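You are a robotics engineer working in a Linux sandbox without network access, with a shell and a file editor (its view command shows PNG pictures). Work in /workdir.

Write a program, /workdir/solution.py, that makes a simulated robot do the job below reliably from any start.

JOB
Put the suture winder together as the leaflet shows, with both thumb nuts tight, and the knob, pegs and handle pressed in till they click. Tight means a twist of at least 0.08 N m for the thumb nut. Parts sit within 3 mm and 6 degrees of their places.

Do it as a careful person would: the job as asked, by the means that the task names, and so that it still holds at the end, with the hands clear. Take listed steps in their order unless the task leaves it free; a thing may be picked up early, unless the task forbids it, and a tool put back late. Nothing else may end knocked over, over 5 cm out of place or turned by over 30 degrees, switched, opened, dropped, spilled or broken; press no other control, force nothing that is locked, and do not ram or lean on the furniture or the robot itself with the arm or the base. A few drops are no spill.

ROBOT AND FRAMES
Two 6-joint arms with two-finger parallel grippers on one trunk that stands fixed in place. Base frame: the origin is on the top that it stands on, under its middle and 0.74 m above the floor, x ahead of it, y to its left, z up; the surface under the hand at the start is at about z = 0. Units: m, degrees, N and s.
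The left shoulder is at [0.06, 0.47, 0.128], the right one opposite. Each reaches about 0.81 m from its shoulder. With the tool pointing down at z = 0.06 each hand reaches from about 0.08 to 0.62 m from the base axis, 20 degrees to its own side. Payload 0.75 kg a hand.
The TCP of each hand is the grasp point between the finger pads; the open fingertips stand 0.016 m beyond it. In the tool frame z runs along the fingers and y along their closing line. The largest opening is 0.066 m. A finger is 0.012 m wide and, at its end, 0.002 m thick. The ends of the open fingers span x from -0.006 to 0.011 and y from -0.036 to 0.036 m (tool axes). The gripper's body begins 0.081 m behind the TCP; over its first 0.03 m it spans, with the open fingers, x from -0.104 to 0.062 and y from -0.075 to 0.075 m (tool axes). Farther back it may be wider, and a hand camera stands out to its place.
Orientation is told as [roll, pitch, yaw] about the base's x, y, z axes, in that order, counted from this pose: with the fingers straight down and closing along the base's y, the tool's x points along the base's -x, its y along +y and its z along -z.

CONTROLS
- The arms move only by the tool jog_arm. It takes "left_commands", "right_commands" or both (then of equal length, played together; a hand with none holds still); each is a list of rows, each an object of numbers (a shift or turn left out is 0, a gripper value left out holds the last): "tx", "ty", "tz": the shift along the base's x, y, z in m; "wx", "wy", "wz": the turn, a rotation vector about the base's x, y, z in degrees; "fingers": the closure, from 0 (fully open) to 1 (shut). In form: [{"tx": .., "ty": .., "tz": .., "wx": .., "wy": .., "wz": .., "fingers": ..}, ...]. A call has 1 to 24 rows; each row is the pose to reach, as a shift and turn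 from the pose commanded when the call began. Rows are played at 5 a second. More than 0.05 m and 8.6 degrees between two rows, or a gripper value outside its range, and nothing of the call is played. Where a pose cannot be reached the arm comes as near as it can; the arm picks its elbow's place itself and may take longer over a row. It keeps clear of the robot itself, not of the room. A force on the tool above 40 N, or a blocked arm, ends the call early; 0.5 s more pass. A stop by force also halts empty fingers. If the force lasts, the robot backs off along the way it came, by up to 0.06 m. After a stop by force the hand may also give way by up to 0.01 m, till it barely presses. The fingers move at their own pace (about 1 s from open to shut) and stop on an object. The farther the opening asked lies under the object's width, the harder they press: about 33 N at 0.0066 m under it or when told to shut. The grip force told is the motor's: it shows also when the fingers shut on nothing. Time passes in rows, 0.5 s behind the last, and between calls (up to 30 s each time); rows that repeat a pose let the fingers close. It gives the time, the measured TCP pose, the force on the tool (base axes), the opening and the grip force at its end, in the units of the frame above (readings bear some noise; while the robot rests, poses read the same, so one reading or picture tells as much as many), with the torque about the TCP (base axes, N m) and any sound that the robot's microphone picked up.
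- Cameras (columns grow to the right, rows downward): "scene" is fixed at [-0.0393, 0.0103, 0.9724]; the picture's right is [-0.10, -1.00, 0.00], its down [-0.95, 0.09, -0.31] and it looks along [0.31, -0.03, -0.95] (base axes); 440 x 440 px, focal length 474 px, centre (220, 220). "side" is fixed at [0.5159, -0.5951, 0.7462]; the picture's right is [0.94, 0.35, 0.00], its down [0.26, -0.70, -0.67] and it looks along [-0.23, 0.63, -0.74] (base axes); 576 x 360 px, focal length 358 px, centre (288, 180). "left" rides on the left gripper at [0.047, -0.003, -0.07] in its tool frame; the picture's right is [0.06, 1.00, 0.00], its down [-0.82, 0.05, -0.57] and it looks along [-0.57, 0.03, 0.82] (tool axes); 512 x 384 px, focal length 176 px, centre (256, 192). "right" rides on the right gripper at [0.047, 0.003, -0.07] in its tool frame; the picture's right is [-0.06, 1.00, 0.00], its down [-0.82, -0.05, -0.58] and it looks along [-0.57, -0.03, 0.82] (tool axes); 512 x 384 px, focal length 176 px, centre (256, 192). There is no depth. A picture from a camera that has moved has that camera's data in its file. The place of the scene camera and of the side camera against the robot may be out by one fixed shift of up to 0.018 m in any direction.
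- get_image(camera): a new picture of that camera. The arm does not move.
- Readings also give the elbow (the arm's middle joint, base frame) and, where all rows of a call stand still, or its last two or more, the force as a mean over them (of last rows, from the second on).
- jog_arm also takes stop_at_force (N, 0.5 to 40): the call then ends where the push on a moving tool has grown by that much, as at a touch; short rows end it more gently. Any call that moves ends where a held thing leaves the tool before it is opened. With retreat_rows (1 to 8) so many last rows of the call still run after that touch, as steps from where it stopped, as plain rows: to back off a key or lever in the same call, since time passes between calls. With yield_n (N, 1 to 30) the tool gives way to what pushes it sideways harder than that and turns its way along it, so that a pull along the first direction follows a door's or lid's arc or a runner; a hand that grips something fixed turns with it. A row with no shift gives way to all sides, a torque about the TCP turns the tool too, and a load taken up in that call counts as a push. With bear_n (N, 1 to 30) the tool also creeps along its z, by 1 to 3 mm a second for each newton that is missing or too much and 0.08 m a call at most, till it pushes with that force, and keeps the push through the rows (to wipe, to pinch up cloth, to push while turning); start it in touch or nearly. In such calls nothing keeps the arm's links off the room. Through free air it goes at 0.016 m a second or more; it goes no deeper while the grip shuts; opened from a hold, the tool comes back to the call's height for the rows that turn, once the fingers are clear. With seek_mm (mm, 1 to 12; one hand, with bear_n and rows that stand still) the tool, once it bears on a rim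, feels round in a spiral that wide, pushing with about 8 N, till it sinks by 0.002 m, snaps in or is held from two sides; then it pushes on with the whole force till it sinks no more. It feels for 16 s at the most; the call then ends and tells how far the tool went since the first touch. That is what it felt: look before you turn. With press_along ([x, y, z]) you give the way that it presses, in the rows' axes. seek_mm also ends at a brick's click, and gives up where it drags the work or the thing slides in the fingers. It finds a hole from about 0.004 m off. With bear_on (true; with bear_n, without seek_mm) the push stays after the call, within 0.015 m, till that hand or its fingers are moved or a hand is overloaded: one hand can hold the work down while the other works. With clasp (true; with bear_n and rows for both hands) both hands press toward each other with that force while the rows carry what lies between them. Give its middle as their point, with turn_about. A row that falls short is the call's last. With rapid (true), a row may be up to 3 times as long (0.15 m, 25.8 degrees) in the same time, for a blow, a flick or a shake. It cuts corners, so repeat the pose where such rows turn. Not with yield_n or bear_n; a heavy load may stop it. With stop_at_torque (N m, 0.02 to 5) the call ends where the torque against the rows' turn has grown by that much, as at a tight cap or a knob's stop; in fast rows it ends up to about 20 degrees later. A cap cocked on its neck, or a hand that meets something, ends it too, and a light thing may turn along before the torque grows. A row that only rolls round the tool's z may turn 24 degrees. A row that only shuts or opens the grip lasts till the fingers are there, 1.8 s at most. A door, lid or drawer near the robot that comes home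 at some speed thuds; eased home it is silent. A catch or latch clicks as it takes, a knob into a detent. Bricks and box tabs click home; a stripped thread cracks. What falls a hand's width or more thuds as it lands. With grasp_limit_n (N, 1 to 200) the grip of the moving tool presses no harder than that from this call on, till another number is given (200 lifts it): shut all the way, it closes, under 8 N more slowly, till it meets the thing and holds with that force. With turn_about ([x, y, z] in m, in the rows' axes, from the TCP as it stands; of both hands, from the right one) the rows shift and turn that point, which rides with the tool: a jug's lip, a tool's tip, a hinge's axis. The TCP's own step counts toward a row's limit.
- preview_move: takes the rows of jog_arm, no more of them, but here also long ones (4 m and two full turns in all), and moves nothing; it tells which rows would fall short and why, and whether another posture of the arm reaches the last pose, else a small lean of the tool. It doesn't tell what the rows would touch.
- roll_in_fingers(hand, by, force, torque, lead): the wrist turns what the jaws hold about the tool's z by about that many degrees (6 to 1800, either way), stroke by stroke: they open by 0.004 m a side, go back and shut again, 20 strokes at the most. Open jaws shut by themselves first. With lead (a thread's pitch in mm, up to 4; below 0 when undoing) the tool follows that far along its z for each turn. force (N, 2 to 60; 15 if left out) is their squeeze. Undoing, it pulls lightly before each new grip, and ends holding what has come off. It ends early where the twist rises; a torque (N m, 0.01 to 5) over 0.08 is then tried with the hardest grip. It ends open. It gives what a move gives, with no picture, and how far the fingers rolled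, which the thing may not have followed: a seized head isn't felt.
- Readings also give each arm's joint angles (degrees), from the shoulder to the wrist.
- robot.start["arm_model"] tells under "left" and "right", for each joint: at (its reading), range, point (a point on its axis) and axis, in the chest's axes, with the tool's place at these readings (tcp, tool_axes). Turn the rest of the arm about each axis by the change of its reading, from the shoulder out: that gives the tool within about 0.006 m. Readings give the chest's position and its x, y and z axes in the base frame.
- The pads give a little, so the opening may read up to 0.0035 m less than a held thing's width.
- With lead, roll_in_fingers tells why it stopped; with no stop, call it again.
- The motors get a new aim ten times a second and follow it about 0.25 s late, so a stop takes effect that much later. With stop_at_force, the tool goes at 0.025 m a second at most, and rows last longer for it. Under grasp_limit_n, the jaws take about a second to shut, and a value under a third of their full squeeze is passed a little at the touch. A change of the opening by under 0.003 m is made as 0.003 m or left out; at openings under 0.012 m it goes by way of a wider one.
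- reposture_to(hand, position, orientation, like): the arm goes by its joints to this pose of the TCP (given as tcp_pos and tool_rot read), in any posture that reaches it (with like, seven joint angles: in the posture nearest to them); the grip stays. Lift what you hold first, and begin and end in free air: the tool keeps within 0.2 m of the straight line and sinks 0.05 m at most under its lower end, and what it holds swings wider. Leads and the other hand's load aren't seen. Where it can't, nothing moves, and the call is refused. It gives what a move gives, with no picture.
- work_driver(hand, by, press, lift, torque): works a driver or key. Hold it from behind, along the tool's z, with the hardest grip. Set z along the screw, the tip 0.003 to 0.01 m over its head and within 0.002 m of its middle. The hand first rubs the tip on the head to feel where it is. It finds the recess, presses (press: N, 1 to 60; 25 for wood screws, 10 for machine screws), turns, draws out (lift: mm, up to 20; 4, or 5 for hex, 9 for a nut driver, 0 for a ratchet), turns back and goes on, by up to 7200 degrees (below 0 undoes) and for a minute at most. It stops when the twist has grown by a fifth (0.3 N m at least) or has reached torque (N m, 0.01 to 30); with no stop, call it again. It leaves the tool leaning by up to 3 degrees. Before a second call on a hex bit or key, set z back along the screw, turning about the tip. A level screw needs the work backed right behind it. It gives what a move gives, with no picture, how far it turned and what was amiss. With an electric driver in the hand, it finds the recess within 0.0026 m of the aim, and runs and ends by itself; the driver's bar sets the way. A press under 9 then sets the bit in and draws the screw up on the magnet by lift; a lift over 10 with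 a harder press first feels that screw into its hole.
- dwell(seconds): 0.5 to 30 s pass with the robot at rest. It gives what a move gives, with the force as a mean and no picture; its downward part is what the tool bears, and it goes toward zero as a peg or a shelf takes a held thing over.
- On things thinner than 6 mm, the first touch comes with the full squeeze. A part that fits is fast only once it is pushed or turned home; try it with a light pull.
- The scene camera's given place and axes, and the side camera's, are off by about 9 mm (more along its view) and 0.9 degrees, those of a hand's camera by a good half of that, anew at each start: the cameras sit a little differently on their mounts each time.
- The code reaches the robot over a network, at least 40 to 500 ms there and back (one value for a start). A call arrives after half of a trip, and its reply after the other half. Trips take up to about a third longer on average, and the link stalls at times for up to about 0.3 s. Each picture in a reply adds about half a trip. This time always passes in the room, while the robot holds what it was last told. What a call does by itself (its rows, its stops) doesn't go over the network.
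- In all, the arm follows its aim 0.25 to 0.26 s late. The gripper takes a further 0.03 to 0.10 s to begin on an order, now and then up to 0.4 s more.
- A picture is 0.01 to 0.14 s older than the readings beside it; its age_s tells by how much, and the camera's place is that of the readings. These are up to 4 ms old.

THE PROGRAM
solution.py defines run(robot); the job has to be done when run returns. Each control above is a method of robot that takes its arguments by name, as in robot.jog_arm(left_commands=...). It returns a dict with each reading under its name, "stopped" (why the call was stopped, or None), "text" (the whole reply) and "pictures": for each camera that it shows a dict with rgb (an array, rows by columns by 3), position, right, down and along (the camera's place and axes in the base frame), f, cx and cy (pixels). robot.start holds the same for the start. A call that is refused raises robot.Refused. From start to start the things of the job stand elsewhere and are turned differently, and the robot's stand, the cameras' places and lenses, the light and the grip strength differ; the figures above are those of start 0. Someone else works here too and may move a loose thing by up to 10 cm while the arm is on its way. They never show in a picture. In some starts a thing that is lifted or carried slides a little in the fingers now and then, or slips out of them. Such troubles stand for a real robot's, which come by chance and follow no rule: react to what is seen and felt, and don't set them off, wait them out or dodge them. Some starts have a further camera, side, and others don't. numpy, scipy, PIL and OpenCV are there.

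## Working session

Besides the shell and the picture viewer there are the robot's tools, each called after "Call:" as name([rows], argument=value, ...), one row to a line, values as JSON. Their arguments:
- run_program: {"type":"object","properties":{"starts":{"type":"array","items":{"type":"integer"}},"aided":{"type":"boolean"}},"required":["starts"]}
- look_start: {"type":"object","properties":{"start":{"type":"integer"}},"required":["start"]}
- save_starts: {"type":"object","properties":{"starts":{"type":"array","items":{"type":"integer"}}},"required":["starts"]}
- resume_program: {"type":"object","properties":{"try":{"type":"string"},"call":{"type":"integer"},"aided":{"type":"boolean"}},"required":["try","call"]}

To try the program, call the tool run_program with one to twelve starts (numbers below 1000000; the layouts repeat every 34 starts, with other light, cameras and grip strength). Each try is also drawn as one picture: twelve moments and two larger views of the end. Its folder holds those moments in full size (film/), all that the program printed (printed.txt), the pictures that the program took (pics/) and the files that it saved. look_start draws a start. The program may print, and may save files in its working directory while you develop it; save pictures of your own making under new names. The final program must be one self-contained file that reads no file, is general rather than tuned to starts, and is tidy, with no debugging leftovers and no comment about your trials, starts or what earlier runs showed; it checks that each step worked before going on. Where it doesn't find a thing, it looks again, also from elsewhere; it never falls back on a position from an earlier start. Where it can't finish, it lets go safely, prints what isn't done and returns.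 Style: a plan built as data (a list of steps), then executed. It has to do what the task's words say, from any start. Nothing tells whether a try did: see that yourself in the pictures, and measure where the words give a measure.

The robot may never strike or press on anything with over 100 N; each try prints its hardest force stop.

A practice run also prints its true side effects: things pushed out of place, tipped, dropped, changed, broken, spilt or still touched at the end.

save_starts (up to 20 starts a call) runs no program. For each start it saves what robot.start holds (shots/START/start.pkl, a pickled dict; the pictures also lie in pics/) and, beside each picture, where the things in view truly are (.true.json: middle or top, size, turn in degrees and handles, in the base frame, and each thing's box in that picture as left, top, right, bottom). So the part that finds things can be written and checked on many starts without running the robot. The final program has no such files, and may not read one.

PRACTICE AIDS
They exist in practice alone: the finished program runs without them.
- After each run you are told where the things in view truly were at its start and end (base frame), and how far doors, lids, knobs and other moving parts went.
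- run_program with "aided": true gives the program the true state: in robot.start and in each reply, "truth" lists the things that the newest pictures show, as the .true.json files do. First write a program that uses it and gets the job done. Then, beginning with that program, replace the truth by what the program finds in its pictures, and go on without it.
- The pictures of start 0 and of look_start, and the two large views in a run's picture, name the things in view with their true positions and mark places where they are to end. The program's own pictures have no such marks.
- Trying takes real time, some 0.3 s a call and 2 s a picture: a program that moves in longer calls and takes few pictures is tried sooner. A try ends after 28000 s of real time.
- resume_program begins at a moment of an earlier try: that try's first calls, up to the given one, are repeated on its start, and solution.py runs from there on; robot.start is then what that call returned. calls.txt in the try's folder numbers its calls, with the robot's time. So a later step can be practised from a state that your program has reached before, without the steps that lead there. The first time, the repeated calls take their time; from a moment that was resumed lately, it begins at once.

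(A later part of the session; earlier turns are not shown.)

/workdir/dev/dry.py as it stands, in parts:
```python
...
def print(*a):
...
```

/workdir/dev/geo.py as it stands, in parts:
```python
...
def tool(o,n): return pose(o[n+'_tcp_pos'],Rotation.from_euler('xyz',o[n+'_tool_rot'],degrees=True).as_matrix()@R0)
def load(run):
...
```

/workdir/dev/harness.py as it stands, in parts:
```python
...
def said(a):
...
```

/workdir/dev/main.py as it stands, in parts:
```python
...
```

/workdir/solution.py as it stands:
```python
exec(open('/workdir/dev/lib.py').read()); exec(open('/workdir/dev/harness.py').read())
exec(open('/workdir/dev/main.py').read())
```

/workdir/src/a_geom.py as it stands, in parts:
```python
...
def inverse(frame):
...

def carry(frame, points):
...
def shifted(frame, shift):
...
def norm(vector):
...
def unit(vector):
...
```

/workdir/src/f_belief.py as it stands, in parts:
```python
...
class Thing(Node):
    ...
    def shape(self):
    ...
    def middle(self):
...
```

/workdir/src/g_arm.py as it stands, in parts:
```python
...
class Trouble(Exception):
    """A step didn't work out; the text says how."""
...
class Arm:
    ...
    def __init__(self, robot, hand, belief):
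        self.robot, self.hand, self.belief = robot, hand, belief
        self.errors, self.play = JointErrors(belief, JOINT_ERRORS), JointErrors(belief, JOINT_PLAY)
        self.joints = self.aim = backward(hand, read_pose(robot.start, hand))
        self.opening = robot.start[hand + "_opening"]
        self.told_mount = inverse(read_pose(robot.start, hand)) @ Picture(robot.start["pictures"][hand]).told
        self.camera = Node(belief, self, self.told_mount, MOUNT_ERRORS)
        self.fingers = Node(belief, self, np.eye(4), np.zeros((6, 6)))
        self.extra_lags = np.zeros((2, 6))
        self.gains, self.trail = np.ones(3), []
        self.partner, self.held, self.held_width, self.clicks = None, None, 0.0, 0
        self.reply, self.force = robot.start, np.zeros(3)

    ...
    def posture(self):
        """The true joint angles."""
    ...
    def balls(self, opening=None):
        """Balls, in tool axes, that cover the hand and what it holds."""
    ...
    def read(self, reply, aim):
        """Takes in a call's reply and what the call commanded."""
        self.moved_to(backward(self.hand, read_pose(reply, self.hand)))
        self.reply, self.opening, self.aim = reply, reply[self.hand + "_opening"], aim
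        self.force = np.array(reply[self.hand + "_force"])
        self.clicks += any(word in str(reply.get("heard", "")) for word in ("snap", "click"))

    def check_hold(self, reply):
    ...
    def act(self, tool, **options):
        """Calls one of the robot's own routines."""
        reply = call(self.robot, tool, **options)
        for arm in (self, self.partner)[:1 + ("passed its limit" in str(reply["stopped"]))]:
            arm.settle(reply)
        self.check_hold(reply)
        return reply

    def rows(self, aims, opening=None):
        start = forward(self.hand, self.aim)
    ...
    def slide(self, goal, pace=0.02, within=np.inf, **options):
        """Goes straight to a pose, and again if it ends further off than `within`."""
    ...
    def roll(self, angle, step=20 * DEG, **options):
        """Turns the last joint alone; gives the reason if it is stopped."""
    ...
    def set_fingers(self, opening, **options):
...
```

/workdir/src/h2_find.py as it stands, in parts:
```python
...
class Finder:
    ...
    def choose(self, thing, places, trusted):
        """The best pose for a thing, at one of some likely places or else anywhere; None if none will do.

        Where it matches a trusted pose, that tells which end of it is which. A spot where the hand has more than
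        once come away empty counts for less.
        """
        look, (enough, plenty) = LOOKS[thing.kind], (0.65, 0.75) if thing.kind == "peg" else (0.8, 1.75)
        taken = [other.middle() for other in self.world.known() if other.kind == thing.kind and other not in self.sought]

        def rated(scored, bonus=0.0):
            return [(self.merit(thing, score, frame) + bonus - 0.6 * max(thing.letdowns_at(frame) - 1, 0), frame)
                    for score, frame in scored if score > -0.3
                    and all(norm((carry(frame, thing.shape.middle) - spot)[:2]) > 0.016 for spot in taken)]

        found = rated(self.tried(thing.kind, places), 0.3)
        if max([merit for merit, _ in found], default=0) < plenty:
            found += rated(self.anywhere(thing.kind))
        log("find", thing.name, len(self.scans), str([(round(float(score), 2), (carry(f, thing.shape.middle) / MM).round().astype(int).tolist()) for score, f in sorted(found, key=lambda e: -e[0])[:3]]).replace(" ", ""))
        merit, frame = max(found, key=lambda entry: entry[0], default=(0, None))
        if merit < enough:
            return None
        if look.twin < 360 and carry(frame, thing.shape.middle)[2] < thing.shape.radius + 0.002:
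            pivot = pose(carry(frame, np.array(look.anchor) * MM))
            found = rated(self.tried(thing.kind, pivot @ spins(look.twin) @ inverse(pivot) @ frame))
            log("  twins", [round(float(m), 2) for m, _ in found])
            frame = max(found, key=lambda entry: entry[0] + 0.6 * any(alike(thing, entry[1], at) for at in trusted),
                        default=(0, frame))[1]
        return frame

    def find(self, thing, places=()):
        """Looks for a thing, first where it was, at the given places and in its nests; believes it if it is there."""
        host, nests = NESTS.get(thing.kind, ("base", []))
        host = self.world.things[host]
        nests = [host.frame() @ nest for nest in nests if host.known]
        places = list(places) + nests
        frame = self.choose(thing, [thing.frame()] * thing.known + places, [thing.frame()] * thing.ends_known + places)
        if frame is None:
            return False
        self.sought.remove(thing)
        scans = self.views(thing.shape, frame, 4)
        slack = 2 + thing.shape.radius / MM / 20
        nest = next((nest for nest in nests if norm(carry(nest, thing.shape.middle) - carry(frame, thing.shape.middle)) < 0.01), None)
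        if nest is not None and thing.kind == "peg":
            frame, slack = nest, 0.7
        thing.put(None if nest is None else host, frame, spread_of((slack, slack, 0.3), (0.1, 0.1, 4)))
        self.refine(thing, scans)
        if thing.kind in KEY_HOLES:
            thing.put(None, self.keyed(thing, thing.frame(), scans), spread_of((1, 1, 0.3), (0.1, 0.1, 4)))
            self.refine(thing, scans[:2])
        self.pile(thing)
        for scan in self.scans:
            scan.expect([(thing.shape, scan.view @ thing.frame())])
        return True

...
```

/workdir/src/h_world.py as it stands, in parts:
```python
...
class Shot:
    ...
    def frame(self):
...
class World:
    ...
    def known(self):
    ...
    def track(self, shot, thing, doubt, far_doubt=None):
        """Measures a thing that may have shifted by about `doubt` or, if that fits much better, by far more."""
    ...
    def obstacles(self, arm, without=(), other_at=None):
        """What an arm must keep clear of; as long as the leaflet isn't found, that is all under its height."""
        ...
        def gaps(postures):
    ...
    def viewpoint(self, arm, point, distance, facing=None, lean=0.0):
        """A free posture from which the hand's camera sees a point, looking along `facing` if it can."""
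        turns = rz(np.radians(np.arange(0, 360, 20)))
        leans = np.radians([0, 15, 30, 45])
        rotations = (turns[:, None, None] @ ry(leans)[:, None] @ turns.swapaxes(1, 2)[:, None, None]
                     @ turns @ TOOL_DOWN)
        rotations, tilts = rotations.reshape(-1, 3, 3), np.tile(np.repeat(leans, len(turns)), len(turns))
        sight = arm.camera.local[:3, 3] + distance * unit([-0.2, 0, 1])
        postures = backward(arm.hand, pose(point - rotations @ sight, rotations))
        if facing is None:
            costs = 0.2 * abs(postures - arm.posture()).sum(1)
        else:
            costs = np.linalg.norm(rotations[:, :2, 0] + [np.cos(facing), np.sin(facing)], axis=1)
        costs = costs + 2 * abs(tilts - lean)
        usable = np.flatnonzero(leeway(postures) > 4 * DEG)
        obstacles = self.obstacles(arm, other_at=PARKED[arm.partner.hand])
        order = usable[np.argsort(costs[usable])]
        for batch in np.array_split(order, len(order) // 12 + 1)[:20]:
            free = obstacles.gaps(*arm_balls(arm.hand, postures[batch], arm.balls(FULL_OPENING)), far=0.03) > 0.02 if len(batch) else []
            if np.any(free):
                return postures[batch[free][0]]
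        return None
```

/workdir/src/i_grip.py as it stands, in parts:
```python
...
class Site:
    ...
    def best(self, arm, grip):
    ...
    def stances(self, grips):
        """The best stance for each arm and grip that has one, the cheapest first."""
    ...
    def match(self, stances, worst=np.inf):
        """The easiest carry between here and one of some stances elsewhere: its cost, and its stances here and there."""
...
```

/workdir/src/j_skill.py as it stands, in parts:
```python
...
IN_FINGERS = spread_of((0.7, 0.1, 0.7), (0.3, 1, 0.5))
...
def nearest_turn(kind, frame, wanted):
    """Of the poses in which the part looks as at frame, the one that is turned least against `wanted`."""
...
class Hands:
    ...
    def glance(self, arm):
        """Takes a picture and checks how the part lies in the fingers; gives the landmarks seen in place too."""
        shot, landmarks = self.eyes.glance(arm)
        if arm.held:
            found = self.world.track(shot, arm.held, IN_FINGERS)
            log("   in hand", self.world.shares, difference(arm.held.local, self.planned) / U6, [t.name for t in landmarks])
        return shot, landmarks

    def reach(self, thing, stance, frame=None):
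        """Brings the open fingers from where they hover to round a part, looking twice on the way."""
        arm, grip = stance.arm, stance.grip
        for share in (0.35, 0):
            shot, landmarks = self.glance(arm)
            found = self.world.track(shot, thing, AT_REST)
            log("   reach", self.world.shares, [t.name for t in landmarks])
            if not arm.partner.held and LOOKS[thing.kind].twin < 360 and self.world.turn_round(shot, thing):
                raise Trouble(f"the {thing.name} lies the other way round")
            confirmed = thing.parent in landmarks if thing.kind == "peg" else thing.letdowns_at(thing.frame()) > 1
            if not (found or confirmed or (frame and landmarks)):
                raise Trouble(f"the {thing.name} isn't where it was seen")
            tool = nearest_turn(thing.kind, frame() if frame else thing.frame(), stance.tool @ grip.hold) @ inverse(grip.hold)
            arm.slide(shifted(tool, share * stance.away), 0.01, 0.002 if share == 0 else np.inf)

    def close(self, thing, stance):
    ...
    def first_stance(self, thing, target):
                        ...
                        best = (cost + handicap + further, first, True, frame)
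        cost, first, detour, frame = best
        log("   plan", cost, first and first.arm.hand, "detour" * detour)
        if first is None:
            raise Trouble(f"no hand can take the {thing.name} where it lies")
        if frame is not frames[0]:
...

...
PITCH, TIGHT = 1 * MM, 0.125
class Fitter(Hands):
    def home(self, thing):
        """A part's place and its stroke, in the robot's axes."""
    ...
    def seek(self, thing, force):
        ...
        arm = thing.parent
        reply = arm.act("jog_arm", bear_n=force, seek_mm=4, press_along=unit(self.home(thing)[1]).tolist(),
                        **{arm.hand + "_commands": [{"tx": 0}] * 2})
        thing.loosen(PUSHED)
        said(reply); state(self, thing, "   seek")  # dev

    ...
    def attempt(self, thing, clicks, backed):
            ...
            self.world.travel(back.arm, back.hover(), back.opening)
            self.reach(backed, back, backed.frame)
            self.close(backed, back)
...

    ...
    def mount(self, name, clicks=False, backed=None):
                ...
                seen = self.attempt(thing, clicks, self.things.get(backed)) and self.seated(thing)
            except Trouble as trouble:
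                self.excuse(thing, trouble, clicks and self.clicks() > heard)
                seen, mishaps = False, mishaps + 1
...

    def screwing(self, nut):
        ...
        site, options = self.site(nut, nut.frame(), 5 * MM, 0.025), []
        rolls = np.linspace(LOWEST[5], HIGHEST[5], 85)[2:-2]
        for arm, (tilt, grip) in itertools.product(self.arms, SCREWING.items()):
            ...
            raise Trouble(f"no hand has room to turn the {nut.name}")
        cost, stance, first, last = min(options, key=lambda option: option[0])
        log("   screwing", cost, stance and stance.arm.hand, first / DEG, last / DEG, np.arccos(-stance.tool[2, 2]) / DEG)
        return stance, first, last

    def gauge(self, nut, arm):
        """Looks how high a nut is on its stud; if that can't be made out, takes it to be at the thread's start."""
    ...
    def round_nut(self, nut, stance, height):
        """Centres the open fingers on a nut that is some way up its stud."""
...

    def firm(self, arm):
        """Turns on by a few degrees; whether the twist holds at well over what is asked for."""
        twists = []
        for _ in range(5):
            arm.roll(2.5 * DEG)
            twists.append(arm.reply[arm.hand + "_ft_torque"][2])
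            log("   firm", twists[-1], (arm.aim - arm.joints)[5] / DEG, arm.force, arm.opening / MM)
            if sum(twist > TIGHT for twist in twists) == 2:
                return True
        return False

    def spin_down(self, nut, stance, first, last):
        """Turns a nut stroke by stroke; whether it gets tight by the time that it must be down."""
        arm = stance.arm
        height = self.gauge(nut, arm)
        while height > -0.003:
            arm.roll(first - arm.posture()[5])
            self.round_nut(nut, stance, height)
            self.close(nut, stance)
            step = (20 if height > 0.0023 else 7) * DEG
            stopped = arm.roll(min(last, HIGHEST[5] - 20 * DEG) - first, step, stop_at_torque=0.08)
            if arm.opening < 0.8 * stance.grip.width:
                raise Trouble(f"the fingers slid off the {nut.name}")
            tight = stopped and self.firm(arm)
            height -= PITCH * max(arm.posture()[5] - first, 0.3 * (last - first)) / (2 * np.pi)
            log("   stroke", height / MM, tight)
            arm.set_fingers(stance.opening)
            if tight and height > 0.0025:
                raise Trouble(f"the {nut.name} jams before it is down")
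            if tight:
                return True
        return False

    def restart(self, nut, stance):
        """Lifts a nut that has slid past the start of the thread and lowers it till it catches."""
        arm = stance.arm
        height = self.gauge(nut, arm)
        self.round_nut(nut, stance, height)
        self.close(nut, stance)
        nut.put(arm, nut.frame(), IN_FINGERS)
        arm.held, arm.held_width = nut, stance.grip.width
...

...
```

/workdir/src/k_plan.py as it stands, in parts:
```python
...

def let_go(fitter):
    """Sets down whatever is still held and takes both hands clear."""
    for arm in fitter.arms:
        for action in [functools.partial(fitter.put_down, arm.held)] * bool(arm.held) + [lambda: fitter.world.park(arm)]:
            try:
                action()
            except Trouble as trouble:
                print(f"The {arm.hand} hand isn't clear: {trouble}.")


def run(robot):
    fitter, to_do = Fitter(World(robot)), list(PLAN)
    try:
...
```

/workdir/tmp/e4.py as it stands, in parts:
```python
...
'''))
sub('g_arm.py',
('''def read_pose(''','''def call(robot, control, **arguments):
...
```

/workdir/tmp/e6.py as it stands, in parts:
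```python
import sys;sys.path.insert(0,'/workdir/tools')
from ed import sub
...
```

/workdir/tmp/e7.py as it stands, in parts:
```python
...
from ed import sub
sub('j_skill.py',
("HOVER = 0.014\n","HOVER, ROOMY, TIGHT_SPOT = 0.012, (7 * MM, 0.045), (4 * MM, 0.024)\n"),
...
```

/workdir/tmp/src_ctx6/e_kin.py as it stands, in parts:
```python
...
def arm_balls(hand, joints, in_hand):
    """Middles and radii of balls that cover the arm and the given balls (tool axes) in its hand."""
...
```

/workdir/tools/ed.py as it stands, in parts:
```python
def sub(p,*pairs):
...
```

```bash
cd /workdir; cat src/e_kin.py src/f_belief.py src/i_grip.py
```

```text
# ---------------------------------------------------------------- the arms' links and joints

SIDES = {"left": 1, "right": -1}
SHOULDERS = {hand: np.array([0.06, 0.47 * side, 0.1282]) for hand, side in SIDES.items()}
UPPER_ARM, FOREARM, WRIST = np.array([0.06, 0, 0.3]), 0.3, 0.2
JOINT_AXES = (2, 1, 1, 2, 1, 2)
LOWEST = np.radians([-170, -60, 24, -150, 14, -168])
HIGHEST = np.radians([170, 68, 160, 150, 121, 168])
TOOL_DOWN = np.diag([-1.0, 1.0, -1.0])


def chain(hand, joints):
    """Points on the six joint axes, the axes, and the tool's pose; joints may be a stack of postures."""
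    joints = np.asarray(joints)
    point, rotation = np.broadcast_to(SHOULDERS[hand], joints.shape[:-1] + (3,)), np.eye(3)
    points, axes = [], []
    for k, (axis, link) in enumerate(zip(JOINT_AXES, (0 * EZ, UPPER_ARM, 0 * EZ, FOREARM * EZ, 0 * EZ, WRIST * EZ))):
        rotation = rotation @ about(axis, joints[..., k])
        points.append(point)
        axes.append(rotation[..., axis])
        point = point + rotation @ link
    return np.stack(points, -2), np.stack(axes, -2), pose(point, rotation)


def forward(hand, joints):
    return chain(hand, joints)[2]


def jacobian(hand, joints, point=None):
    """Velocity of a point that rides with the tool, and the tool's turn, for each joint's turn."""
    points, axes, tool = chain(hand, joints)
    return np.vstack([np.cross(axes, (tool[:3, 3] if point is None else point) - points).T, axes.T])


def backward(hand, tool):
    """The elbow-up posture for a tool pose, or for a stack of them; NaN beyond the arm's reach."""
    wrist = tool[..., :3, 3] - WRIST * tool[..., :3, 2] - SHOULDERS[hand]
    upper, bend = norm(UPPER_ARM), np.arctan2(UPPER_ARM[0], UPPER_ARM[2])
    span = np.linalg.norm(wrist, axis=-1)
    waist = np.arctan2(wrist[..., 1], wrist[..., 0])
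    with np.errstate(invalid="ignore"):
        shoulder = (np.arccos(wrist[..., 2] / span) - bend
                    - np.arccos((upper ** 2 + span ** 2 - FOREARM ** 2) / (2 * upper * span)))
        elbow = np.pi + bend - np.arccos((upper ** 2 + FOREARM ** 2 - span ** 2) / (2 * upper * FOREARM))
    left = (rz(waist) @ ry(shoulder + elbow)).swapaxes(-1, -2) @ tool[..., :3, :3]
    return np.stack([waist, shoulder, elbow, np.arctan2(left[..., 1, 2], left[..., 0, 2]),
                     np.arccos(left[..., 2, 2].clip(-1, 1)), np.arctan2(left[..., 2, 1], -left[..., 2, 0])], -1)


def leeway(joints):
    """How far (radians) a posture is from the nearest joint limit; negative if it can't be taken."""
    return np.nan_to_num(np.minimum(joints - LOWEST, HIGHEST - joints).min(-1), nan=-1)


def filled(radius, xs, ys, zs):
    """Balls (x, y, z, radius in m) that fill a box given in mm."""
    spans = [np.linspace(low + 0.7 * radius, high - 0.7 * radius, max(1, round((high - low) / radius)))
             for low, high in (xs, ys, zs)]
    return np.array([(*middle, radius) for middle in itertools.product(*spans)]) * MM


def finger_balls():
    tip = Shape(finger_solids(1)[:1]).skin(3.5 * MM)[0]
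    tip = tip[(tip[:, 2] > 0) | (np.arange(len(tip)) % 3 == 0)]
    return np.vstack([np.c_[tip, (FINGERTIP[2] - tip[:, 2]) / 20], filled(12, (-26, 26), (5, 25), (-81, -28))])


FINGER_BALLS = finger_balls()
BODY_BALLS = np.vstack([filled(20, (-26, 26), (-78, 78), (-118, -77)), filled(20, (-108, -30), (-28, 28), (-135, -77)),
                        filled(16, (30, 66), (-18, 18), (-95, -55)), filled(32, (-40, 40), (-36, 36), (-215, -111))])


def hand_balls(opening):
    finger = FINGER_BALLS + [0, opening / 2, 0, 0]
    return np.vstack([finger, finger * [1, -1, 1, 1], BODY_BALLS])


UPPER_ARM_BALLS = np.array([(0, 0, z, 36) for z in range(90, 270, 30)] + [(0, y, 292, 22) for y in (-36, 0, 36)]
                           + [(60, 0, 300, 58)]) * MM


def arm_balls(hand, joints, in_hand):
    """Middles and radii of balls that cover the arm and the given balls (tool axes) in its hand."""
    points, _, tool = chain(hand, joints)
    upper = pose(points[..., 1, :], rz(joints[..., 0]) @ ry(joints[..., 1]))
    elbow, wrist = points[..., 2:3, :], points[..., 4:5, :]
    forearm = elbow + np.linspace(0, 1, 9)[1:, None] * (wrist - elbow)
    middles = np.concatenate([carry(tool, in_hand[:, :3]), carry(upper, UPPER_ARM_BALLS[:, :3]), forearm], -2)
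    return middles, np.r_[in_hand[:, 3], UPPER_ARM_BALLS[:, 3], np.full(8, 0.045)]


class Obstacles:
    """Surface points of things and, as balls, the fixtures and the other arm."""

    FIXTURES = np.array([(0, 0, z, 0.06 if z < 0.1 else 0.045) for z in np.arange(0.02, 0.8, 0.03)])
    FEET = np.array([(x + dx, y, z, radius) for x, y, _ in SHOULDERS.values()
                     for dx, z, radius in ((0, -0.16, 0.2), (0, 0.06, 0.075), (0, 0.12, 0.075), (-0.14, 0, 0.08))])
    WALLS = np.array([(-0.36, -0.568), (0.715, 0.568)])

    def __init__(self, points, other_arm=np.zeros((0, 4))):
        sparse = points[np.unique((points / 0.008).round() @ [1e6, 1e3, 1], return_index=True)[1]]
        self.fine, self.coarse = (cKDTree(p, balanced_tree=False, compact_nodes=False) for p in (points, sparse))
        self.balls = np.vstack([self.FIXTURES, other_arm])

    def gaps(self, middles, radii, far=0.02):
        """The least gap, up to `far`, between each set of balls and anything else."""
        big = radii > 0.011
        walls = np.minimum(middles[..., :2] - self.WALLS[0], self.WALLS[1] - middles[..., :2]).min(-1)
        near = np.minimum(middles[..., 2], radii + 4 * (walls - radii))
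        for tree, own in ((self.fine, ~big), (self.coarse, big & (radii < 0.025)), (self.coarse, radii >= 0.025)):
            if own.any():
                found = tree.query(middles[..., own, :], distance_upper_bound=radii[own].max() + far)[0]
                near[..., own] = np.minimum(near[..., own], found)
        gaps = np.minimum((near - radii).min(-1), far)
        some = big | (np.arange(len(radii)) % 16 == 0)
        for balls, own in ((self.balls, some), (self.FEET, some & (radii < 0.035))):
            apart = cdist(middles[..., own, :].reshape(-1, 3), balls[:, :3]) - balls[:, 3]
            gaps = np.minimum(gaps, (apart.min(1).reshape(*np.shape(gaps), -1) - radii[own]).min(-1))
        return gaps


# ---------------------------------------------------------------- where everything is believed to be

class Belief:
    """A Kalman filter over the arms' joint errors, the cameras' mounts and the things' poses."""

    def __init__(self):
        self.unknowns, self.covariance = [], np.zeros((0, 0))

    def add(self, unknown, covariance):
        unknown.slot = slice(len(self.covariance), len(self.covariance) + 6)
        self.unknowns.append(unknown)
        self.covariance = np.pad(self.covariance, (0, 6))
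        self.reset(unknown, covariance)

    def reset(self, unknown, covariance, kept=0.0):
        """Scales down what is known of one unknown and adds new doubt."""
        self.covariance[unknown.slot] *= kept
        self.covariance[:, unknown.slot] *= kept
        self.covariance[unknown.slot, unknown.slot] += covariance

    def sensitivity(self, node, viewer):
        """Change of a node's pose in the viewer's axes with every unknown."""
        origin = node.frame()[:3, 3]
        return both(viewer.frame()[:3, :3].T) @ (node.motion(origin) - viewer.motion(origin))

    def doubt(self, node, viewer):
        slopes = self.sensitivity(node, viewer)
        return slopes @ self.covariance @ slopes.T

    def update(self, node, viewer, found, noise=spread_of(0.1, 0.05)):
        slopes = self.sensitivity(node, viewer)
        shared = self.covariance @ slopes.T
        gain = shared @ np.linalg.inv(np.eye(6) + found.information @ (slopes @ shared + noise))
        self.covariance -= gain @ found.information @ shared.T
        self.covariance = (self.covariance + self.covariance.T) / 2
        step = gain @ found.pull
        for unknown in self.unknowns:
            unknown.correct(step[unknown.slot])


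class JointErrors:
    def __init__(self, belief, covariance):
        self.angles = np.zeros(6)
        belief.add(self, covariance)

    def correct(self, step):
        self.angles += step


class Node:
    """A pose relative to a parent: another node, an arm's tool, or None for the robot's base frame."""

    def __init__(self, belief, parent, local, covariance):
        self.belief, self.parent, self.local = belief, parent, local
        belief.add(self, covariance)

    def parent_frame(self):
        return self.parent.frame() if self.parent else np.eye(4)

    def frame(self):
        return self.parent_frame() @ self.local

    def correct(self, step):
        self.local = nudged(self.local, step)

    def motion(self, point):
        """Shift of a point that rides with this node, and the node's turn, for each unknown."""
        out = self.parent.motion(point) if self.parent else np.zeros((6, len(self.belief.covariance)))
        out[:, self.slot] += self.own_motion(point, self.parent_frame())
        return out

    def own_motion(self, point, parent_frame):
        lever = np.eye(6)
        lever[:3, 3:] = -crossing(point - (parent_frame @ self.local)[:3, 3])
        return lever @ both(parent_frame[:3, :3])


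class Thing(Node):
    def __init__(self, belief, name, kind):
        super().__init__(belief, None, np.eye(4), np.zeros((6, 6)))
        self.name, self.kind, self.looks, self.letdowns = name, kind, 0, []
        self.known = self.ends_known = False

    @property
    def shape(self):
        return SHAPES[self.kind]

    def middle(self):
        return carry(self.frame(), self.shape.middle)

    def letdowns_at(self, frame):
        """How often a hand has set out for the thing at about this pose since it was last taken."""
        return sum(norm(carry(frame, self.shape.middle) - spot) < 0.016 for spot in self.letdowns)

    def put(self, parent, frame, covariance):
        """Takes the thing to be at frame and to go with parent; the doubt is in the parent's axes."""
        self.parent, self.known = parent, True
        self.local = inverse(self.parent_frame()) @ frame
        self.belief.reset(self, np.zeros((6, 6)))
        self.loosen(covariance)

    def loosen(self, covariance):
        """Adds doubt about the thing's middle and about its turn round that."""
        lever = np.eye(6)
        lever[:3, 3:] = crossing(self.local[:3, :3] @ self.shape.middle)
        self.belief.reset(self, lever @ covariance @ lever.T, kept=1.0)

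    def points(self):
        return carry(self.frame(), self.shape.skin(0.008 if self.kind == "leaflet" else 0.003)[0])


# ---------------------------------------------------------------- choosing how to hold a part

@dataclass(eq=False)
class Grip:
    """A part's pose in the tool's axes, and its width between the fingers."""
    hold: np.ndarray
    width: float


def grips(height, width, slants, depth=None, step=360):
    """Grips over a part's diameter, with its axis slanted against the fingers.

    The middles of the fingertips stand at `height` on the axis, or beside it so that they reach `depth` past it.
    """
    found = []
    for slant in sorted({sign * slant * DEG for slant in slants for sign in (-1, 1)}):
        beside = 0 if depth is None else np.sign(slant) * (depth - 5 * abs(np.cos(slant)))
        hold = pose(FINGERTIP, ry(slant) @ TOOL_DOWN) @ at_mm(-beside, 0, -height)
        found += [Grip(hold @ spin, width * MM) for spin in spins(step)]
    return found


def end_grips(length, depth):
    """Grips from end to end of a part, with the fingertips `depth` past its axis."""
    return [Grip(at_mm(3, 0, 16 - depth, rx(side * 90 * DEG)) @ at_mm(0, 0, -length / 2), length * MM)
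            for side in (-1, 1)]


# Grips for fitting a part, and further ones that only do for moving it to where it can be taken anew.
GRIPS = {
    "reel": end_grips(21, -27),
    "axle": grips(61.5, 24, (40, 50, 60, 70), depth=3) + grips(63.5, 24, (80, 90), depth=3),
    "knob": grips(8.5, 24, (40, 50, 60, 70, 85), depth=4.5),
    "roller": grips(4, 24, (0, 15)) + grips(5.5, 24, (30, 45)),
    "winding wheel": grips(18, 26, (0, 15, 30), step=20),
    "crank wheel": grips(18, 26, (0, 15, 30), step=20),
    "nut": grips(4.5, 22, (0, 15, 30, 45)),
    "peg": grips(18, 7, (0, 15), depth=5) + grips(24, 7, (30, 45), depth=5) + grips(36, 7, (45, 55), depth=2.5),
    "handle": grips(26, 16, (45, 52, 60, 85), depth=5.5) + grips(33, 16, (45, 52, 60), depth=5.5),
}
SPARE_GRIPS = {
    "reel": end_grips(21, -34),
    "axle": grips(61, 24, (0, 20, 105, 120, 135), depth=2.5) + grips(40, 7.8, (60, 75, 90, 105, 120), depth=2.5),
    "knob": grips(8.5, 24, (0, 20, 100, 120, 140, 160, 180), depth=3) + end_grips(18, 1),
    "roller": grips(10, 24, range(0, 181, 20), depth=5) + end_grips(20, -5),
    "winding wheel": grips(21, 26, (20, 45), depth=2, step=20),
    "crank wheel": grips(21, 26, (20, 45), depth=2, step=20),
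    "nut": grips(6, 22, range(0, 181, 20), depth=4) + end_grips(12, -4),
    "peg": [grip for height in (12, 31, 50) for grip in grips(height, 7, range(50, 131, 20), depth=2.3)],
    "handle": grips(28, 16, range(45, 136, 15), depth=3) + end_grips(44, 3.5),
}
NUT_MIDDLE = np.array([0, 0, 11]) * MM
SCREWING = {tilt: Grip(pose(NUT_MIDDLE, ry(tilt * DEG) @ TOOL_DOWN) @ at_mm(0, 0, -7.5), 22 * MM)
            for tilt in range(-16, 17, 4)}
TURNS = {kind: spins({"winding wheel": 180, "crank wheel": 360}.get(kind, 10)) for kind in GRIPS}


def strain(postures, tools):
    """How awkward postures are: the tool far from upright, or joints near their limits."""
    near = np.exp(-np.minimum(postures - LOWEST, HIGHEST - postures).clip(0) / (10 * DEG)) @ [1, 1, 2, 1, 1, 0.5]
    return np.arccos(-tools[..., 2, 2].clip(-1, 1)) ** 2 + near + 0.1 * abs(postures[..., 3])


@dataclass(eq=False)
class Stance:
    """An arm's way to hold a part at a site; `away` leads from there to where the hand hovers."""
    arm: Arm
    grip: Grip
    tool: np.ndarray
    away: np.ndarray
    opening: float
    cost: float

    def hover(self):
        return backward(self.arm.hand, shifted(self.tool, self.away))


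NO_STANCE = Stance(None, None, None, None, 0.0, np.inf)


class Site:
    """Where a part is to be taken or left, with the obstacles for each arm that may do it.

    The open fingers need `slack` on each side. `away` leads to where the hand hovers: a shift, or a distance back
    along the fingers.
    """

    def __init__(self, kind, frame, obstacles, slack, away):
        self.kind, self.frame, self.obstacles, self.slack, self.away = kind, frame, obstacles, slack, away
        self.choices, self.best = functools.cache(self.choices), functools.cache(self.best)

    def raised(self, height):
        return Site(self.kind, shifted(self.frame, height * EZ), self.obstacles, self.slack, self.away)

    def choices(self, arm, grip):
        """Tool poses, ways out, postures and costs for each turn round the part's axis, whatever is in the way."""
        tools = self.frame @ TURNS[self.kind] @ inverse(grip.hold)
        aways = -self.away * tools[:, :3, 2] if np.isscalar(self.away) else np.tile(self.away, (len(tools), 1))
        postures = backward(arm.hand, shifted(tools[:, None], aways[:, None] * np.c_[[0, 0.3, 0.65, 1]]))
        usable = (leeway(postures).min(1) > 2 * DEG) & (abs(np.diff(postures, axis=1)).max((1, 2)) < 0.6)
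        return tools, aways, postures, np.where(usable, strain(postures, tools[:, None]).mean(1), np.inf)

    def bound(self, arm, grip):
        return self.choices(arm, grip)[3].min()

    def best(self, arm, grip):
        tools, aways, postures, costs = self.choices(arm, grip)
        opening = min(grip.width + 2 * self.slack, FULL_OPENING)
        balls, obstacles, best = hand_balls(opening), self.obstacles[arm], NO_STANCE
        for k in np.argsort(costs):
            if costs[k] + 0.1 >= best.cost:
                break
            middles, radii = arm_balls(arm.hand, postures[k], balls)
            fingers = radii < 0.011
            far = obstacles.gaps(middles[:, ~fingers], radii[~fingers]).min()
            if far < 3 * MM:
                continue
            shut = carry(tools[k], hand_balls(grip.width)[fingers[:len(balls)], :3])
            near = obstacles.gaps(np.stack([shut, *middles[:2, fingers]]), radii[fingers]).min()
            cost = costs[k] + 1.5 * np.exp(-near / (2 * MM)) + 3 * np.exp(-far / (5 * MM))
            if near > 0.3 * MM and cost < best.cost:
                best = Stance(arm, grip, tools[k], aways[k], opening, cost)
        return best

    def stances(self, grips):
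        """The best stance for each arm and grip that has one, the cheapest first."""
        found = (self.best(arm, grip) for arm in self.obstacles for grip in grips)
        return sorted((stance for stance in found if stance is not NO_STANCE), key=lambda stance: stance.cost)

    def match(self, stances, worst=np.inf):
        """The easiest carry between here and one of some stances elsewhere: its cost, and its stances here and there."""
        best = (np.inf, None, None)
        for there in stances:
            choice = (there.arm, there.grip)
            if there.cost < worst and there.arm in self.obstacles and there.cost + self.bound(*choice) < worst:
                if there.cost + self.best(*choice).cost < worst:
                    worst = there.cost + self.best(*choice).cost
                    best = (worst, self.best(*choice), there)
        return best
```

```bash
cd /workdir; grep -h "firm\|stroke" runs/031_start{8,10,13}/dev.txt | cut -c1-120 | head -70; cat tools/rolls.py
```

```text
   stroke 4.33 None
   stroke 3.48 None
   stroke 2.62 None
   stroke 1.77 None
   stroke 0.92 None
   stroke 0.06 None
   stroke -0.79 None
   firm 0.18 0.67 [3.3 4.8 0. ] 20.4
   firm 0.17 0.75 [-0.9 -2.3  1. ] 20.4
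   stroke -1.06 True
   stroke 4.28 None
   stroke 3.42 None
   stroke 2.57 None
   stroke 1.72 None
   stroke 0.86 None
   stroke 0.01 None
   stroke -0.85 None
   firm 0.27 1.27 [1.6 1.8 0.7] 20.4
   firm 0.15 0.9 [ 1.2 -0.5  0. ] 20.4
   stroke -1.12 True
   stroke 5.26 None
   stroke 4.4 None
   stroke 3.55 None
   stroke 2.69 None
   stroke 1.84 None
   stroke 0.98 None
   stroke 0.13 None
   firm 0.18 1.2 [-1.1 -3.   0. ] 20.7
   firm 0.22 1.0 [1.9 2.1 0.2] 20.7
   stroke -0.14 True
   stroke 5.88 None
   stroke 5.02 None
   stroke 4.17 None
   stroke 3.31 None
   stroke 2.46 None
   stroke 1.6 None
   stroke 0.74 None
   firm 0.25 1.2 [-0.9 -2.   0.4] 21.0
   firm 0.21 0.68 [-0.9 -1.3  0.7] 21.0
   stroke 0.48 True
   stroke 4.46 None
   stroke 3.61 None
   stroke 2.75 None
   stroke 1.9 None
   stroke 1.04 None
   stroke 0.19 None
   stroke -0.67 None
   firm 0.18 0.68 [0.2 0.8 0.2] 20.7
   firm 0.18 0.67 [ 0.6  2.  -0.1] 20.7
   stroke -0.93 True
   stroke 5.12 None
   stroke 4.27 None
   stroke 3.41 None
   stroke 2.55 None
   stroke 1.7 None
   stroke 0.85 None
   stroke -0.01 None
   firm 0.21 1.06 [0.6 0.7 0. ] 20.7
   firm 0.07 0.35 [ 0.7 -0.6 -0.1] 20.3
   firm 0.07 0.74 [-1.  -2.2  0.8] 20.3
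   firm 0.12 0.61 [-0.2 -2.8  0. ] 20.3
   firm 0.12 0.92 [-1.6 -4.1 -0.5] 19.9
   stroke -0.27 False
   firm 0.19 0.78 [2.2 1.4 0.7] 20.7
   firm 0.2 0.94 [2.4 2.6 0.3] 20.7
   stroke -0.54 True
import pickle,numpy as np,sys
L=pickle.load(open(f'/workdir/runs/{sys.argv[1]}/log.pkl','rb'))
for n,tag,k,a,o in L['calls']:
    if int(sys.argv[2])<=n<=int(sys.argv[3]) and k!='get_image':
        h=a.get('hand') or ('left' if 'left_commands' in a else 'right');R=a.get(h+'_commands',[{}])
        print(n,k[:4],len(R),[round(R[-1].get(x,0)*s,1) for x,s in(('tx',1e3),('ty',1e3),('tz',1e3),('wz',1))],(np.array(o[h+'_tcp_pos'])*1000).round(1),'roll',o[h+'_joint angles'][-1],'F',o[h+'_force'],'T',o[h+'_ft_torque'][2],'op',o[h+'_opening'],o.get('heard',''),(o['stopped'] or '')[:60])
```

```bash
cd /workdir; cat > tmp/tz.py <<'E'
import pickle,glob,numpy as np,sys
free=[];
for d in sorted(glob.glob('runs/03[01]_*')):
    try: L=pickle.load(open(d+'/log.pkl','rb'))
    except Exception: continue
    out=[]
    for n,tag,k,a,o in L['calls']:
        if k=='jog_arm' and 'stop_at_torque' in a:
            h='left' if 'left_commands' in a else 'right'
            t=o[h+'_ft_torque'][2]
            out.append(('%.2f'%t)[1:]+('S' if o['stopped'] else ''))
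            if not o['stopped']: free.append(t)
    print(d[5:],' '.join(out[-16:]))
print(np.percentile(free,[1,10,50,90,97,99,100]),len(free))
E
python3 tmp/tz.py | cut -c1-150
```

```text
030_start0 .02 .05 .10 .07 .08 .07 .06 0.02 .01 .04 0.01 .10 .06 .05 .11 0.09S
030_start11 0.16S .03 .01 .02 .01 .02 .04 .03 .04 .05 .04 .02 .08 .03 .09 0.16S
030_start14 0.21S .04 .05 .00 .06 .05 .02 .04 .04 .01 .04 0.01 .05 0.01 .06 0.13S
030_start15 0.16S .04 .03 .02 .05 .01 .02 .01 .01 .00 .00 .02 .00 .04 .01 0.20S
030_start17 .06 .01 .04 .07 .01 .06 .04 .05 .02 .02 .01 .02 .06 .18 .00S 0.08S
030_start23 0.12S .01 .02 .06 .06 .01 .05 .02 .06 .07 .03 .08 .00 .07 .03 0.17S
030_start26 0.11S .04 0.02 .02 .01 .04 .01 .05 0.01 .08 .03 .07 .00 .07 .03 0.13S
030_start4 0.18S .04 0.01 .04 .05 .03 .02 .02 .05 .01 .02 .04 .03 .04 .02 0.12S
030_start5 0.05S .07 .08 .05 .00 .08 .00 .05 .07 .06 .01 .04 .09 .09 .13 0.06S
030_start6 .06 .02 .02 .01 0.01 .02 .00 .05 .03 .07 .01 .01 .01 .04 0.02S 0.10S
030_start7 .05 .05 .04 .03 0.01 .08 .07 .01 .04 .03 .04 .01 .03 .02 .09 0.18S
030_start9 0.11S .03 0.02 .00 .05 .03 .01 .04 .04 .00 .04 .00 0.01 .03 .04 0.13S
031_start10 .09 0.01 .05 .02 .05 .03 .06 .06 .07 .00 .00 .04 .06 .05 .12 0.07S
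031_start13 .02 .04 .03 .01 .00 .03 .00 .02 .01 .03 .03 .01 .04 .13 0.18S 0.18S
031_start16 .07 .06 0.02 .02 .04 .03 .07 .07 .01 .05 .05 .08 .06 .06 .05 0.09S
031_start18 0.03 0.01 .00 .06 0.01 .03 .01 .02 .00 .04 .00 .04 .02 .07 .16 0.21S
031_start19 0.03 .07 .07 .04 .01 .02 .06 .05 0.02 .02 .02 .05 .02 .13 0.02S 0.07S
031_start20 .01 0.02 .03 0.02 .04 .06 .05 .10 0.03 .08 0.01 .06 .03 .04 .04 0.11S
031_start21 .00 0.02 .04 .00 .04 .03 .03 .10 .02 .06 .06 .02 .07 .02 .01 0.16S
031_start22 .04 0.03 .02 .08 .04 .07 .13 .04 .03 .07 .07 .01 .02 .02 0.02 0.15S
031_start24 .00 .01 .02 0.02 .01 .06 .02 .01 .05 .01 .04 .05 .03 .05 .04 0.10S
031_start25 0.01 .06 .02 .08 0.01 .09 0.03 .04 .05 .09 .08 .03 .05 .06 .09 0.15S
031_start27 .05 .04 .05 0.02 .02 0.01 .06 .00 .02 .02 .04 .00 .04 .03 .03 0.14S
031_start8 .05 .04 .05 .08 .07 .04 .05 .06 .05 .06 .07 .07 .05 .04 .15 0.16S
[-0.03  0.    0.04  0.07  0.1   0.13  0.19] 751
```

```bash
cd /workdir; cat > tmp/e.py <<'E'
import sys;sys.path.insert(0,'/workdir/tools')
from ed import sub
sub('j_skill.py',
(('    def firm(self, arm):','    def restart('),'''    def firm(self, arm):
        """Turns on by a few degrees; whether the twist holds at well over what is asked for."""
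        twists = []
        for _ in range(5):
            arm.roll(2.5 * DEG)
            twists.append(arm.twist)
            log("   firm", twists[-1], (arm.aim - arm.joints)[5] / DEG, arm.force, arm.opening / MM)
            if sum(twist > TIGHT for twist in twists) == 2:
                return True
        return False

    def stroke(self, nut, stance, angle, step):
        """Turns a gripped nut by an angle, or till the twist rises; whether it is tight then."""
        arm, parts = stance.arm, int(np.ceil(angle / min(165 * DEG, 15 * step)))
        for _ in range(parts):
            stopped = arm.roll(angle / parts, step, stop_at_torque=0.08)
            if arm.opening < 0.8 * stance.grip.width:
                raise Trouble(f"the fingers slid off the {nut.name}")
            if stopped or arm.twist > 0.8 * TIGHT:
                return self.firm(arm)
        return False

    def spin_down(self, nut, stance, first, last):
        """Turns a nut stroke by stroke; whether it gets tight by the time that it must be down."""
        arm = stance.arm
        height = self.gauge(nut, arm)
        while height > -0.003:
            arm.roll(first - arm.posture()[5])
            self.round_nut(nut, stance, height)
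            self.close(nut, stance)
            tight = self.stroke(nut, stance, last - first, (20 if height > 0.0023 else 7) * DEG)
            height -= PITCH * max(arm.posture()[5] - first, 0.3 * (last - first)) / (2 * np.pi)
            log("   stroke", height / MM, tight)
            arm.set_fingers(stance.opening)
            if tight and height > 0.0025:
                raise Trouble(f"the {nut.name} jams before it is down")
            if tight:
                return True
        return False

'''),
('''        log("   screwing", cost, stance and stance.arm.hand, first / DEG, last / DEG, np.arccos(-stance.tool[2, 2]) / DEG)
        return stance, first, last''','''        log("   screwing", stance and stance.arm.hand, first / DEG, last / DEG, np.arccos(-stance.tool[2, 2]) / DEG)
        return stance, first, last'''),
('cost, stance, first, last = min(options','_, stance, first, last = min(options'),
('rolls = np.linspace(LOWEST[5], HIGHEST[5], 85)[2:-2]','rolls = np.linspace(LOWEST[5], HIGHEST[5], 85)[2:-5]'),
('''            found = self.world.track(shot, arm.held, IN_FINGERS)
''','''            self.world.track(shot, arm.held, IN_FINGERS)
'''),
('''        reply = arm.act("jog_arm", bear_n=force, seek_mm=4, press_along=unit(self.home(thing)[1]).tolist(),
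                        **{arm.hand + "_commands": [{"tx": 0}] * 2})
''','''        arm.act("jog_arm", bear_n=force, seek_mm=4, press_along=unit(self.home(thing)[1]).tolist(),
                **{arm.hand + "_commands": [{"tx": 0}] * 2})
'''),
('said(reply); state','said(arm.reply); state'),
('''            raise Trouble(f"no hand can take the {thing.name} where it lies")''','''            raise Trouble(f"no hand can take the {thing.name} from where it lies to its place")'''),
('''        cost, first, detour, frame = best
        log("   plan", cost,''','''        _, first, detour, frame = best
        log("   plan", best[0],'''),
)
sub('g_arm.py',
('self.reply, self.force = robot.start, np.zeros(3)','self.reply, self.force, self.twist = robot.start, np.zeros(3), 0.0'),
('''        self.force = np.array(reply[self.hand + "_force"])
''','''        self.force, self.twist = np.array(reply[self.hand + "_force"]), reply[self.hand + "_ft_torque"][2]
'''),
('''        self.check_hold(reply)
        return reply

    def rows''','''        self.check_hold(reply)

    def rows'''),
)
sub('k_plan.py',
('''            except Trouble as trouble:
                print(f"The {arm''','''            except (Trouble, ValueError) as trouble:
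                print(f"The {arm'''),
('''    except Trouble as trouble:
        print(f"Giving up''','''    except (Trouble, ValueError) as trouble:
        print(f"Giving up'''),
)
E
python3 tmp/e.py; python3 - <<'E'
import numpy as np
print(np.linspace(-168,168,85)[[2,-6,-3]])
E
grep -n "\.act(" src/*.py; awk 'length>120 {print FILENAME":"FNR": "length}' src/*.py
```

```text
[-160.  148.  160.]
src/j_skill.py:295:        arm.act("jog_arm", bear_n=force, seek_mm=4, press_along=unit(self.home(thing)[1]).tolist(),
src/h2_find.py:244: 121
src/h2_find.py:254: 219
src/h2_find.py:278: 134
src/h_world.py:252: 136
src/i_grip.py:133: 121
src/j_skill.py:33: 124
src/j_skill.py:48: 126
src/k_plan.py:26: 121
```

```bash
cd /workdir; cat > tmp/e.py <<'E'
import sys;sys.path.insert(0,'/workdir/tools')
from ed import sub
sub('h2_find.py',
('''        taken = [other.middle() for other in self.world.known() if other.kind == thing.kind and other not in self.sought]
''','''        taken = [other.middle() for other in self.world.known()
                 if other.kind == thing.kind and other not in self.sought]
'''),
('''        nest = next((nest for nest in nests if norm(carry(nest, thing.shape.middle) - carry(frame, thing.shape.middle)) < 0.01), None)
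''','''        nest = next((nest for nest in nests if norm(carry(nest - frame, thing.shape.middle)) < 0.01), None)
'''))
sub('h_world.py',
(('        for batch in np.array_split(order, len(order) // 12 + 1)[:20]:','        return None'),'''        for first in range(0, min(len(order), 240), 12):
            batch = postures[order[first:first + 12]]
            free = obstacles.gaps(*arm_balls(arm.hand, batch, arm.balls(FULL_OPENING)), far=0.03) > 0.02
            if free.any():
                return batch[free][0]
'''))
sub('i_grip.py',('"""The easiest carry between here and one of some stances elsewhere: its cost, and its stances here and there."""','"""The easiest carry between here and one of some stances elsewhere: its cost and its two stances."""'))
sub('j_skill.py',('''            tool = nearest_turn(thing.kind, frame() if frame else thing.frame(), stance.tool @ grip.hold) @ inverse(grip.hold)
            arm.slide(shifted(tool, share * stance.away), 0.01, 0.002 if share == 0 else np.inf)
''','''            goal = nearest_turn(thing.kind, thing.frame(), stance.tool @ grip.hold) @ inverse(grip.hold)
            arm.slide(shifted(goal, share * stance.away), 0.01, 0.002 if share == 0 else np.inf)
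'''),
('''    def reach(self, thing, stance, frame=None):
        """Brings the open fingers from where they hover to round a part, looking twice on the way."""
''','''    def reach(self, thing, stance, fitted=False):
        """Brings the open fingers from where they hover to round a part, looking twice on the way."""
'''),
('(found or confirmed or (frame and landmarks))','(found or confirmed or (fitted and landmarks))'),
('self.reach(backed, back, backed.frame)','self.reach(backed, back, fitted=True)'),
)
sub('k_plan.py',(('def let_go(fitter):','def run('),'''def let_go(fitter):
    """Sets down whatever is still held and takes both hands clear."""
    moves = [(arm, fitter.put_down, arm.held) for arm in fitter.arms if arm.held]
    moves += [(arm, fitter.world.park, arm) for arm in fitter.arms]
    for arm, move, subject in moves:
        try:
            move(subject)
        except (Trouble, ValueError) as trouble:
            print(f"The {arm.hand} hand isn't clear: {trouble}.")


'''))
E
python3 tmp/e.py
cat > tools/build.py <<'E'
"""src/*.py -> final.py (dev lines stripped)"""
import re,ast,sys
ORDER='a_geom a2_paint b_shape c_vision d_parts e_kin f_belief g_arm h_world h2_find h3_eyes i_grip j_skill k_plan'.split()
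L=[]
for n in ORDER:
    L+=open(f'/workdir/src/{n}.py').read().strip('\n').split('\n')+['','']
L=[l.rstrip() for l in L if not(re.match(r'\s*(log|state|said)\(',l) or l.rstrip().endswith('# dev'))]
out=[];blank=0
for l in L:
    if not l: blank+=1;continue
    out+=['']*min(blank,1 if l.startswith(' ') else 2)+[l];blank=0
s='\n'.join(out)+'\n'
open('/workdir/final.py','w').write(s)
T=ast.parse(s)
for k,l in enumerate(out):
    if len(l)>120: print('long',k+1,len(l))
names=[n.id for n in ast.walk(T) if isinstance(n,ast.Name) and isinstance(n.ctx,ast.Load)]
attrs=[n.attr for n in ast.walk(T) if isinstance(n,ast.Attribute) and isinstance(n.ctx,ast.Load)]
for n in ast.walk(T):
    if isinstance(n,(ast.FunctionDef,ast.ClassDef)) and n.name not in names+attrs and not n.name.startswith('__'): print('unused def',n.name)
    if isinstance(n,ast.Attribute) and isinstance(n.ctx,ast.Store) and n.attr not in attrs: print('unused attr',n.attr,n.lineno)
    if isinstance(n,ast.FunctionDef):
        ld={m.id for m in ast.walk(n) if isinstance(m,ast.Name) and isinstance(m.ctx,ast.Load)}
        for m in ast.walk(n):
            if isinstance(m,ast.Name) and isinstance(m.ctx,ast.Store) and m.id not in ld and m.id!='_': print('unused var',m.id,m.lineno)
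            if isinstance(m,ast.arg) and m.arg not in ld and m.arg not in('self',): print('unused arg',m.arg,m.lineno)
for n in T.body:
    if isinstance(n,ast.Assign):
        for m in ast.walk(n):
            if isinstance(m,ast.Name) and isinstance(m.ctx,ast.Store) and m.id not in names: print('unused const',m.id)
import builtins
defined={n.id for n in ast.walk(T) if isinstance(n,ast.Name) and isinstance(n.ctx,ast.Store)}|{n.name for n in ast.walk(T) if isinstance(n,(ast.FunctionDef,ast.ClassDef,ast.ExceptHandler))}|{n.arg for n in ast.walk(T) if isinstance(n,ast.arg)}|{(a.asname or a.name) for n in ast.walk(T) if isinstance(n,(ast.Import,ast.ImportFrom)) for a in n.names}|set(dir(builtins))
print('undefined',set(names)-defined,'lines',len(out))
E
cp solution.py dev/dev_solution.py
python3 tools/build.py; grep -n "shares\|planned\|log(" final.py
```

```text
unused def tighten
unused const _
undefined set() lines 2574
347:    logs = np.log(np.maximum(rgb, 0) + 10.0)
1085:        shares = np.linspace(0, 1, 2 + int(max(norm(way[:3]) / step, norm(way[3:]) / (3 * DEG))))[1:]
1086:        postures = backward(self.hand, np.array([nudged(start, share * way) for share in shares]))
1100:        shares = np.linspace(0, 1, 1 + int(np.ceil(abs(angle) / step + 1e-6)))[1:]
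1101:        aims = self.aim + np.outer(shares * angle, np.eye(6)[5])
1277:        shares = [self.outline_fit(shot, thing, guess).share for guess in (frame, turned)]
1278:        if abs(frame[2, 2]) < 0.5 and shares[1] > max(shares[0] + 0.12, 0.7):
```

```bash
cd /workdir; cp final.py solution.py; python3 -c "import solution; print(solution.PLAN[0])"
```

```text
('mount', 'reel', {})
```

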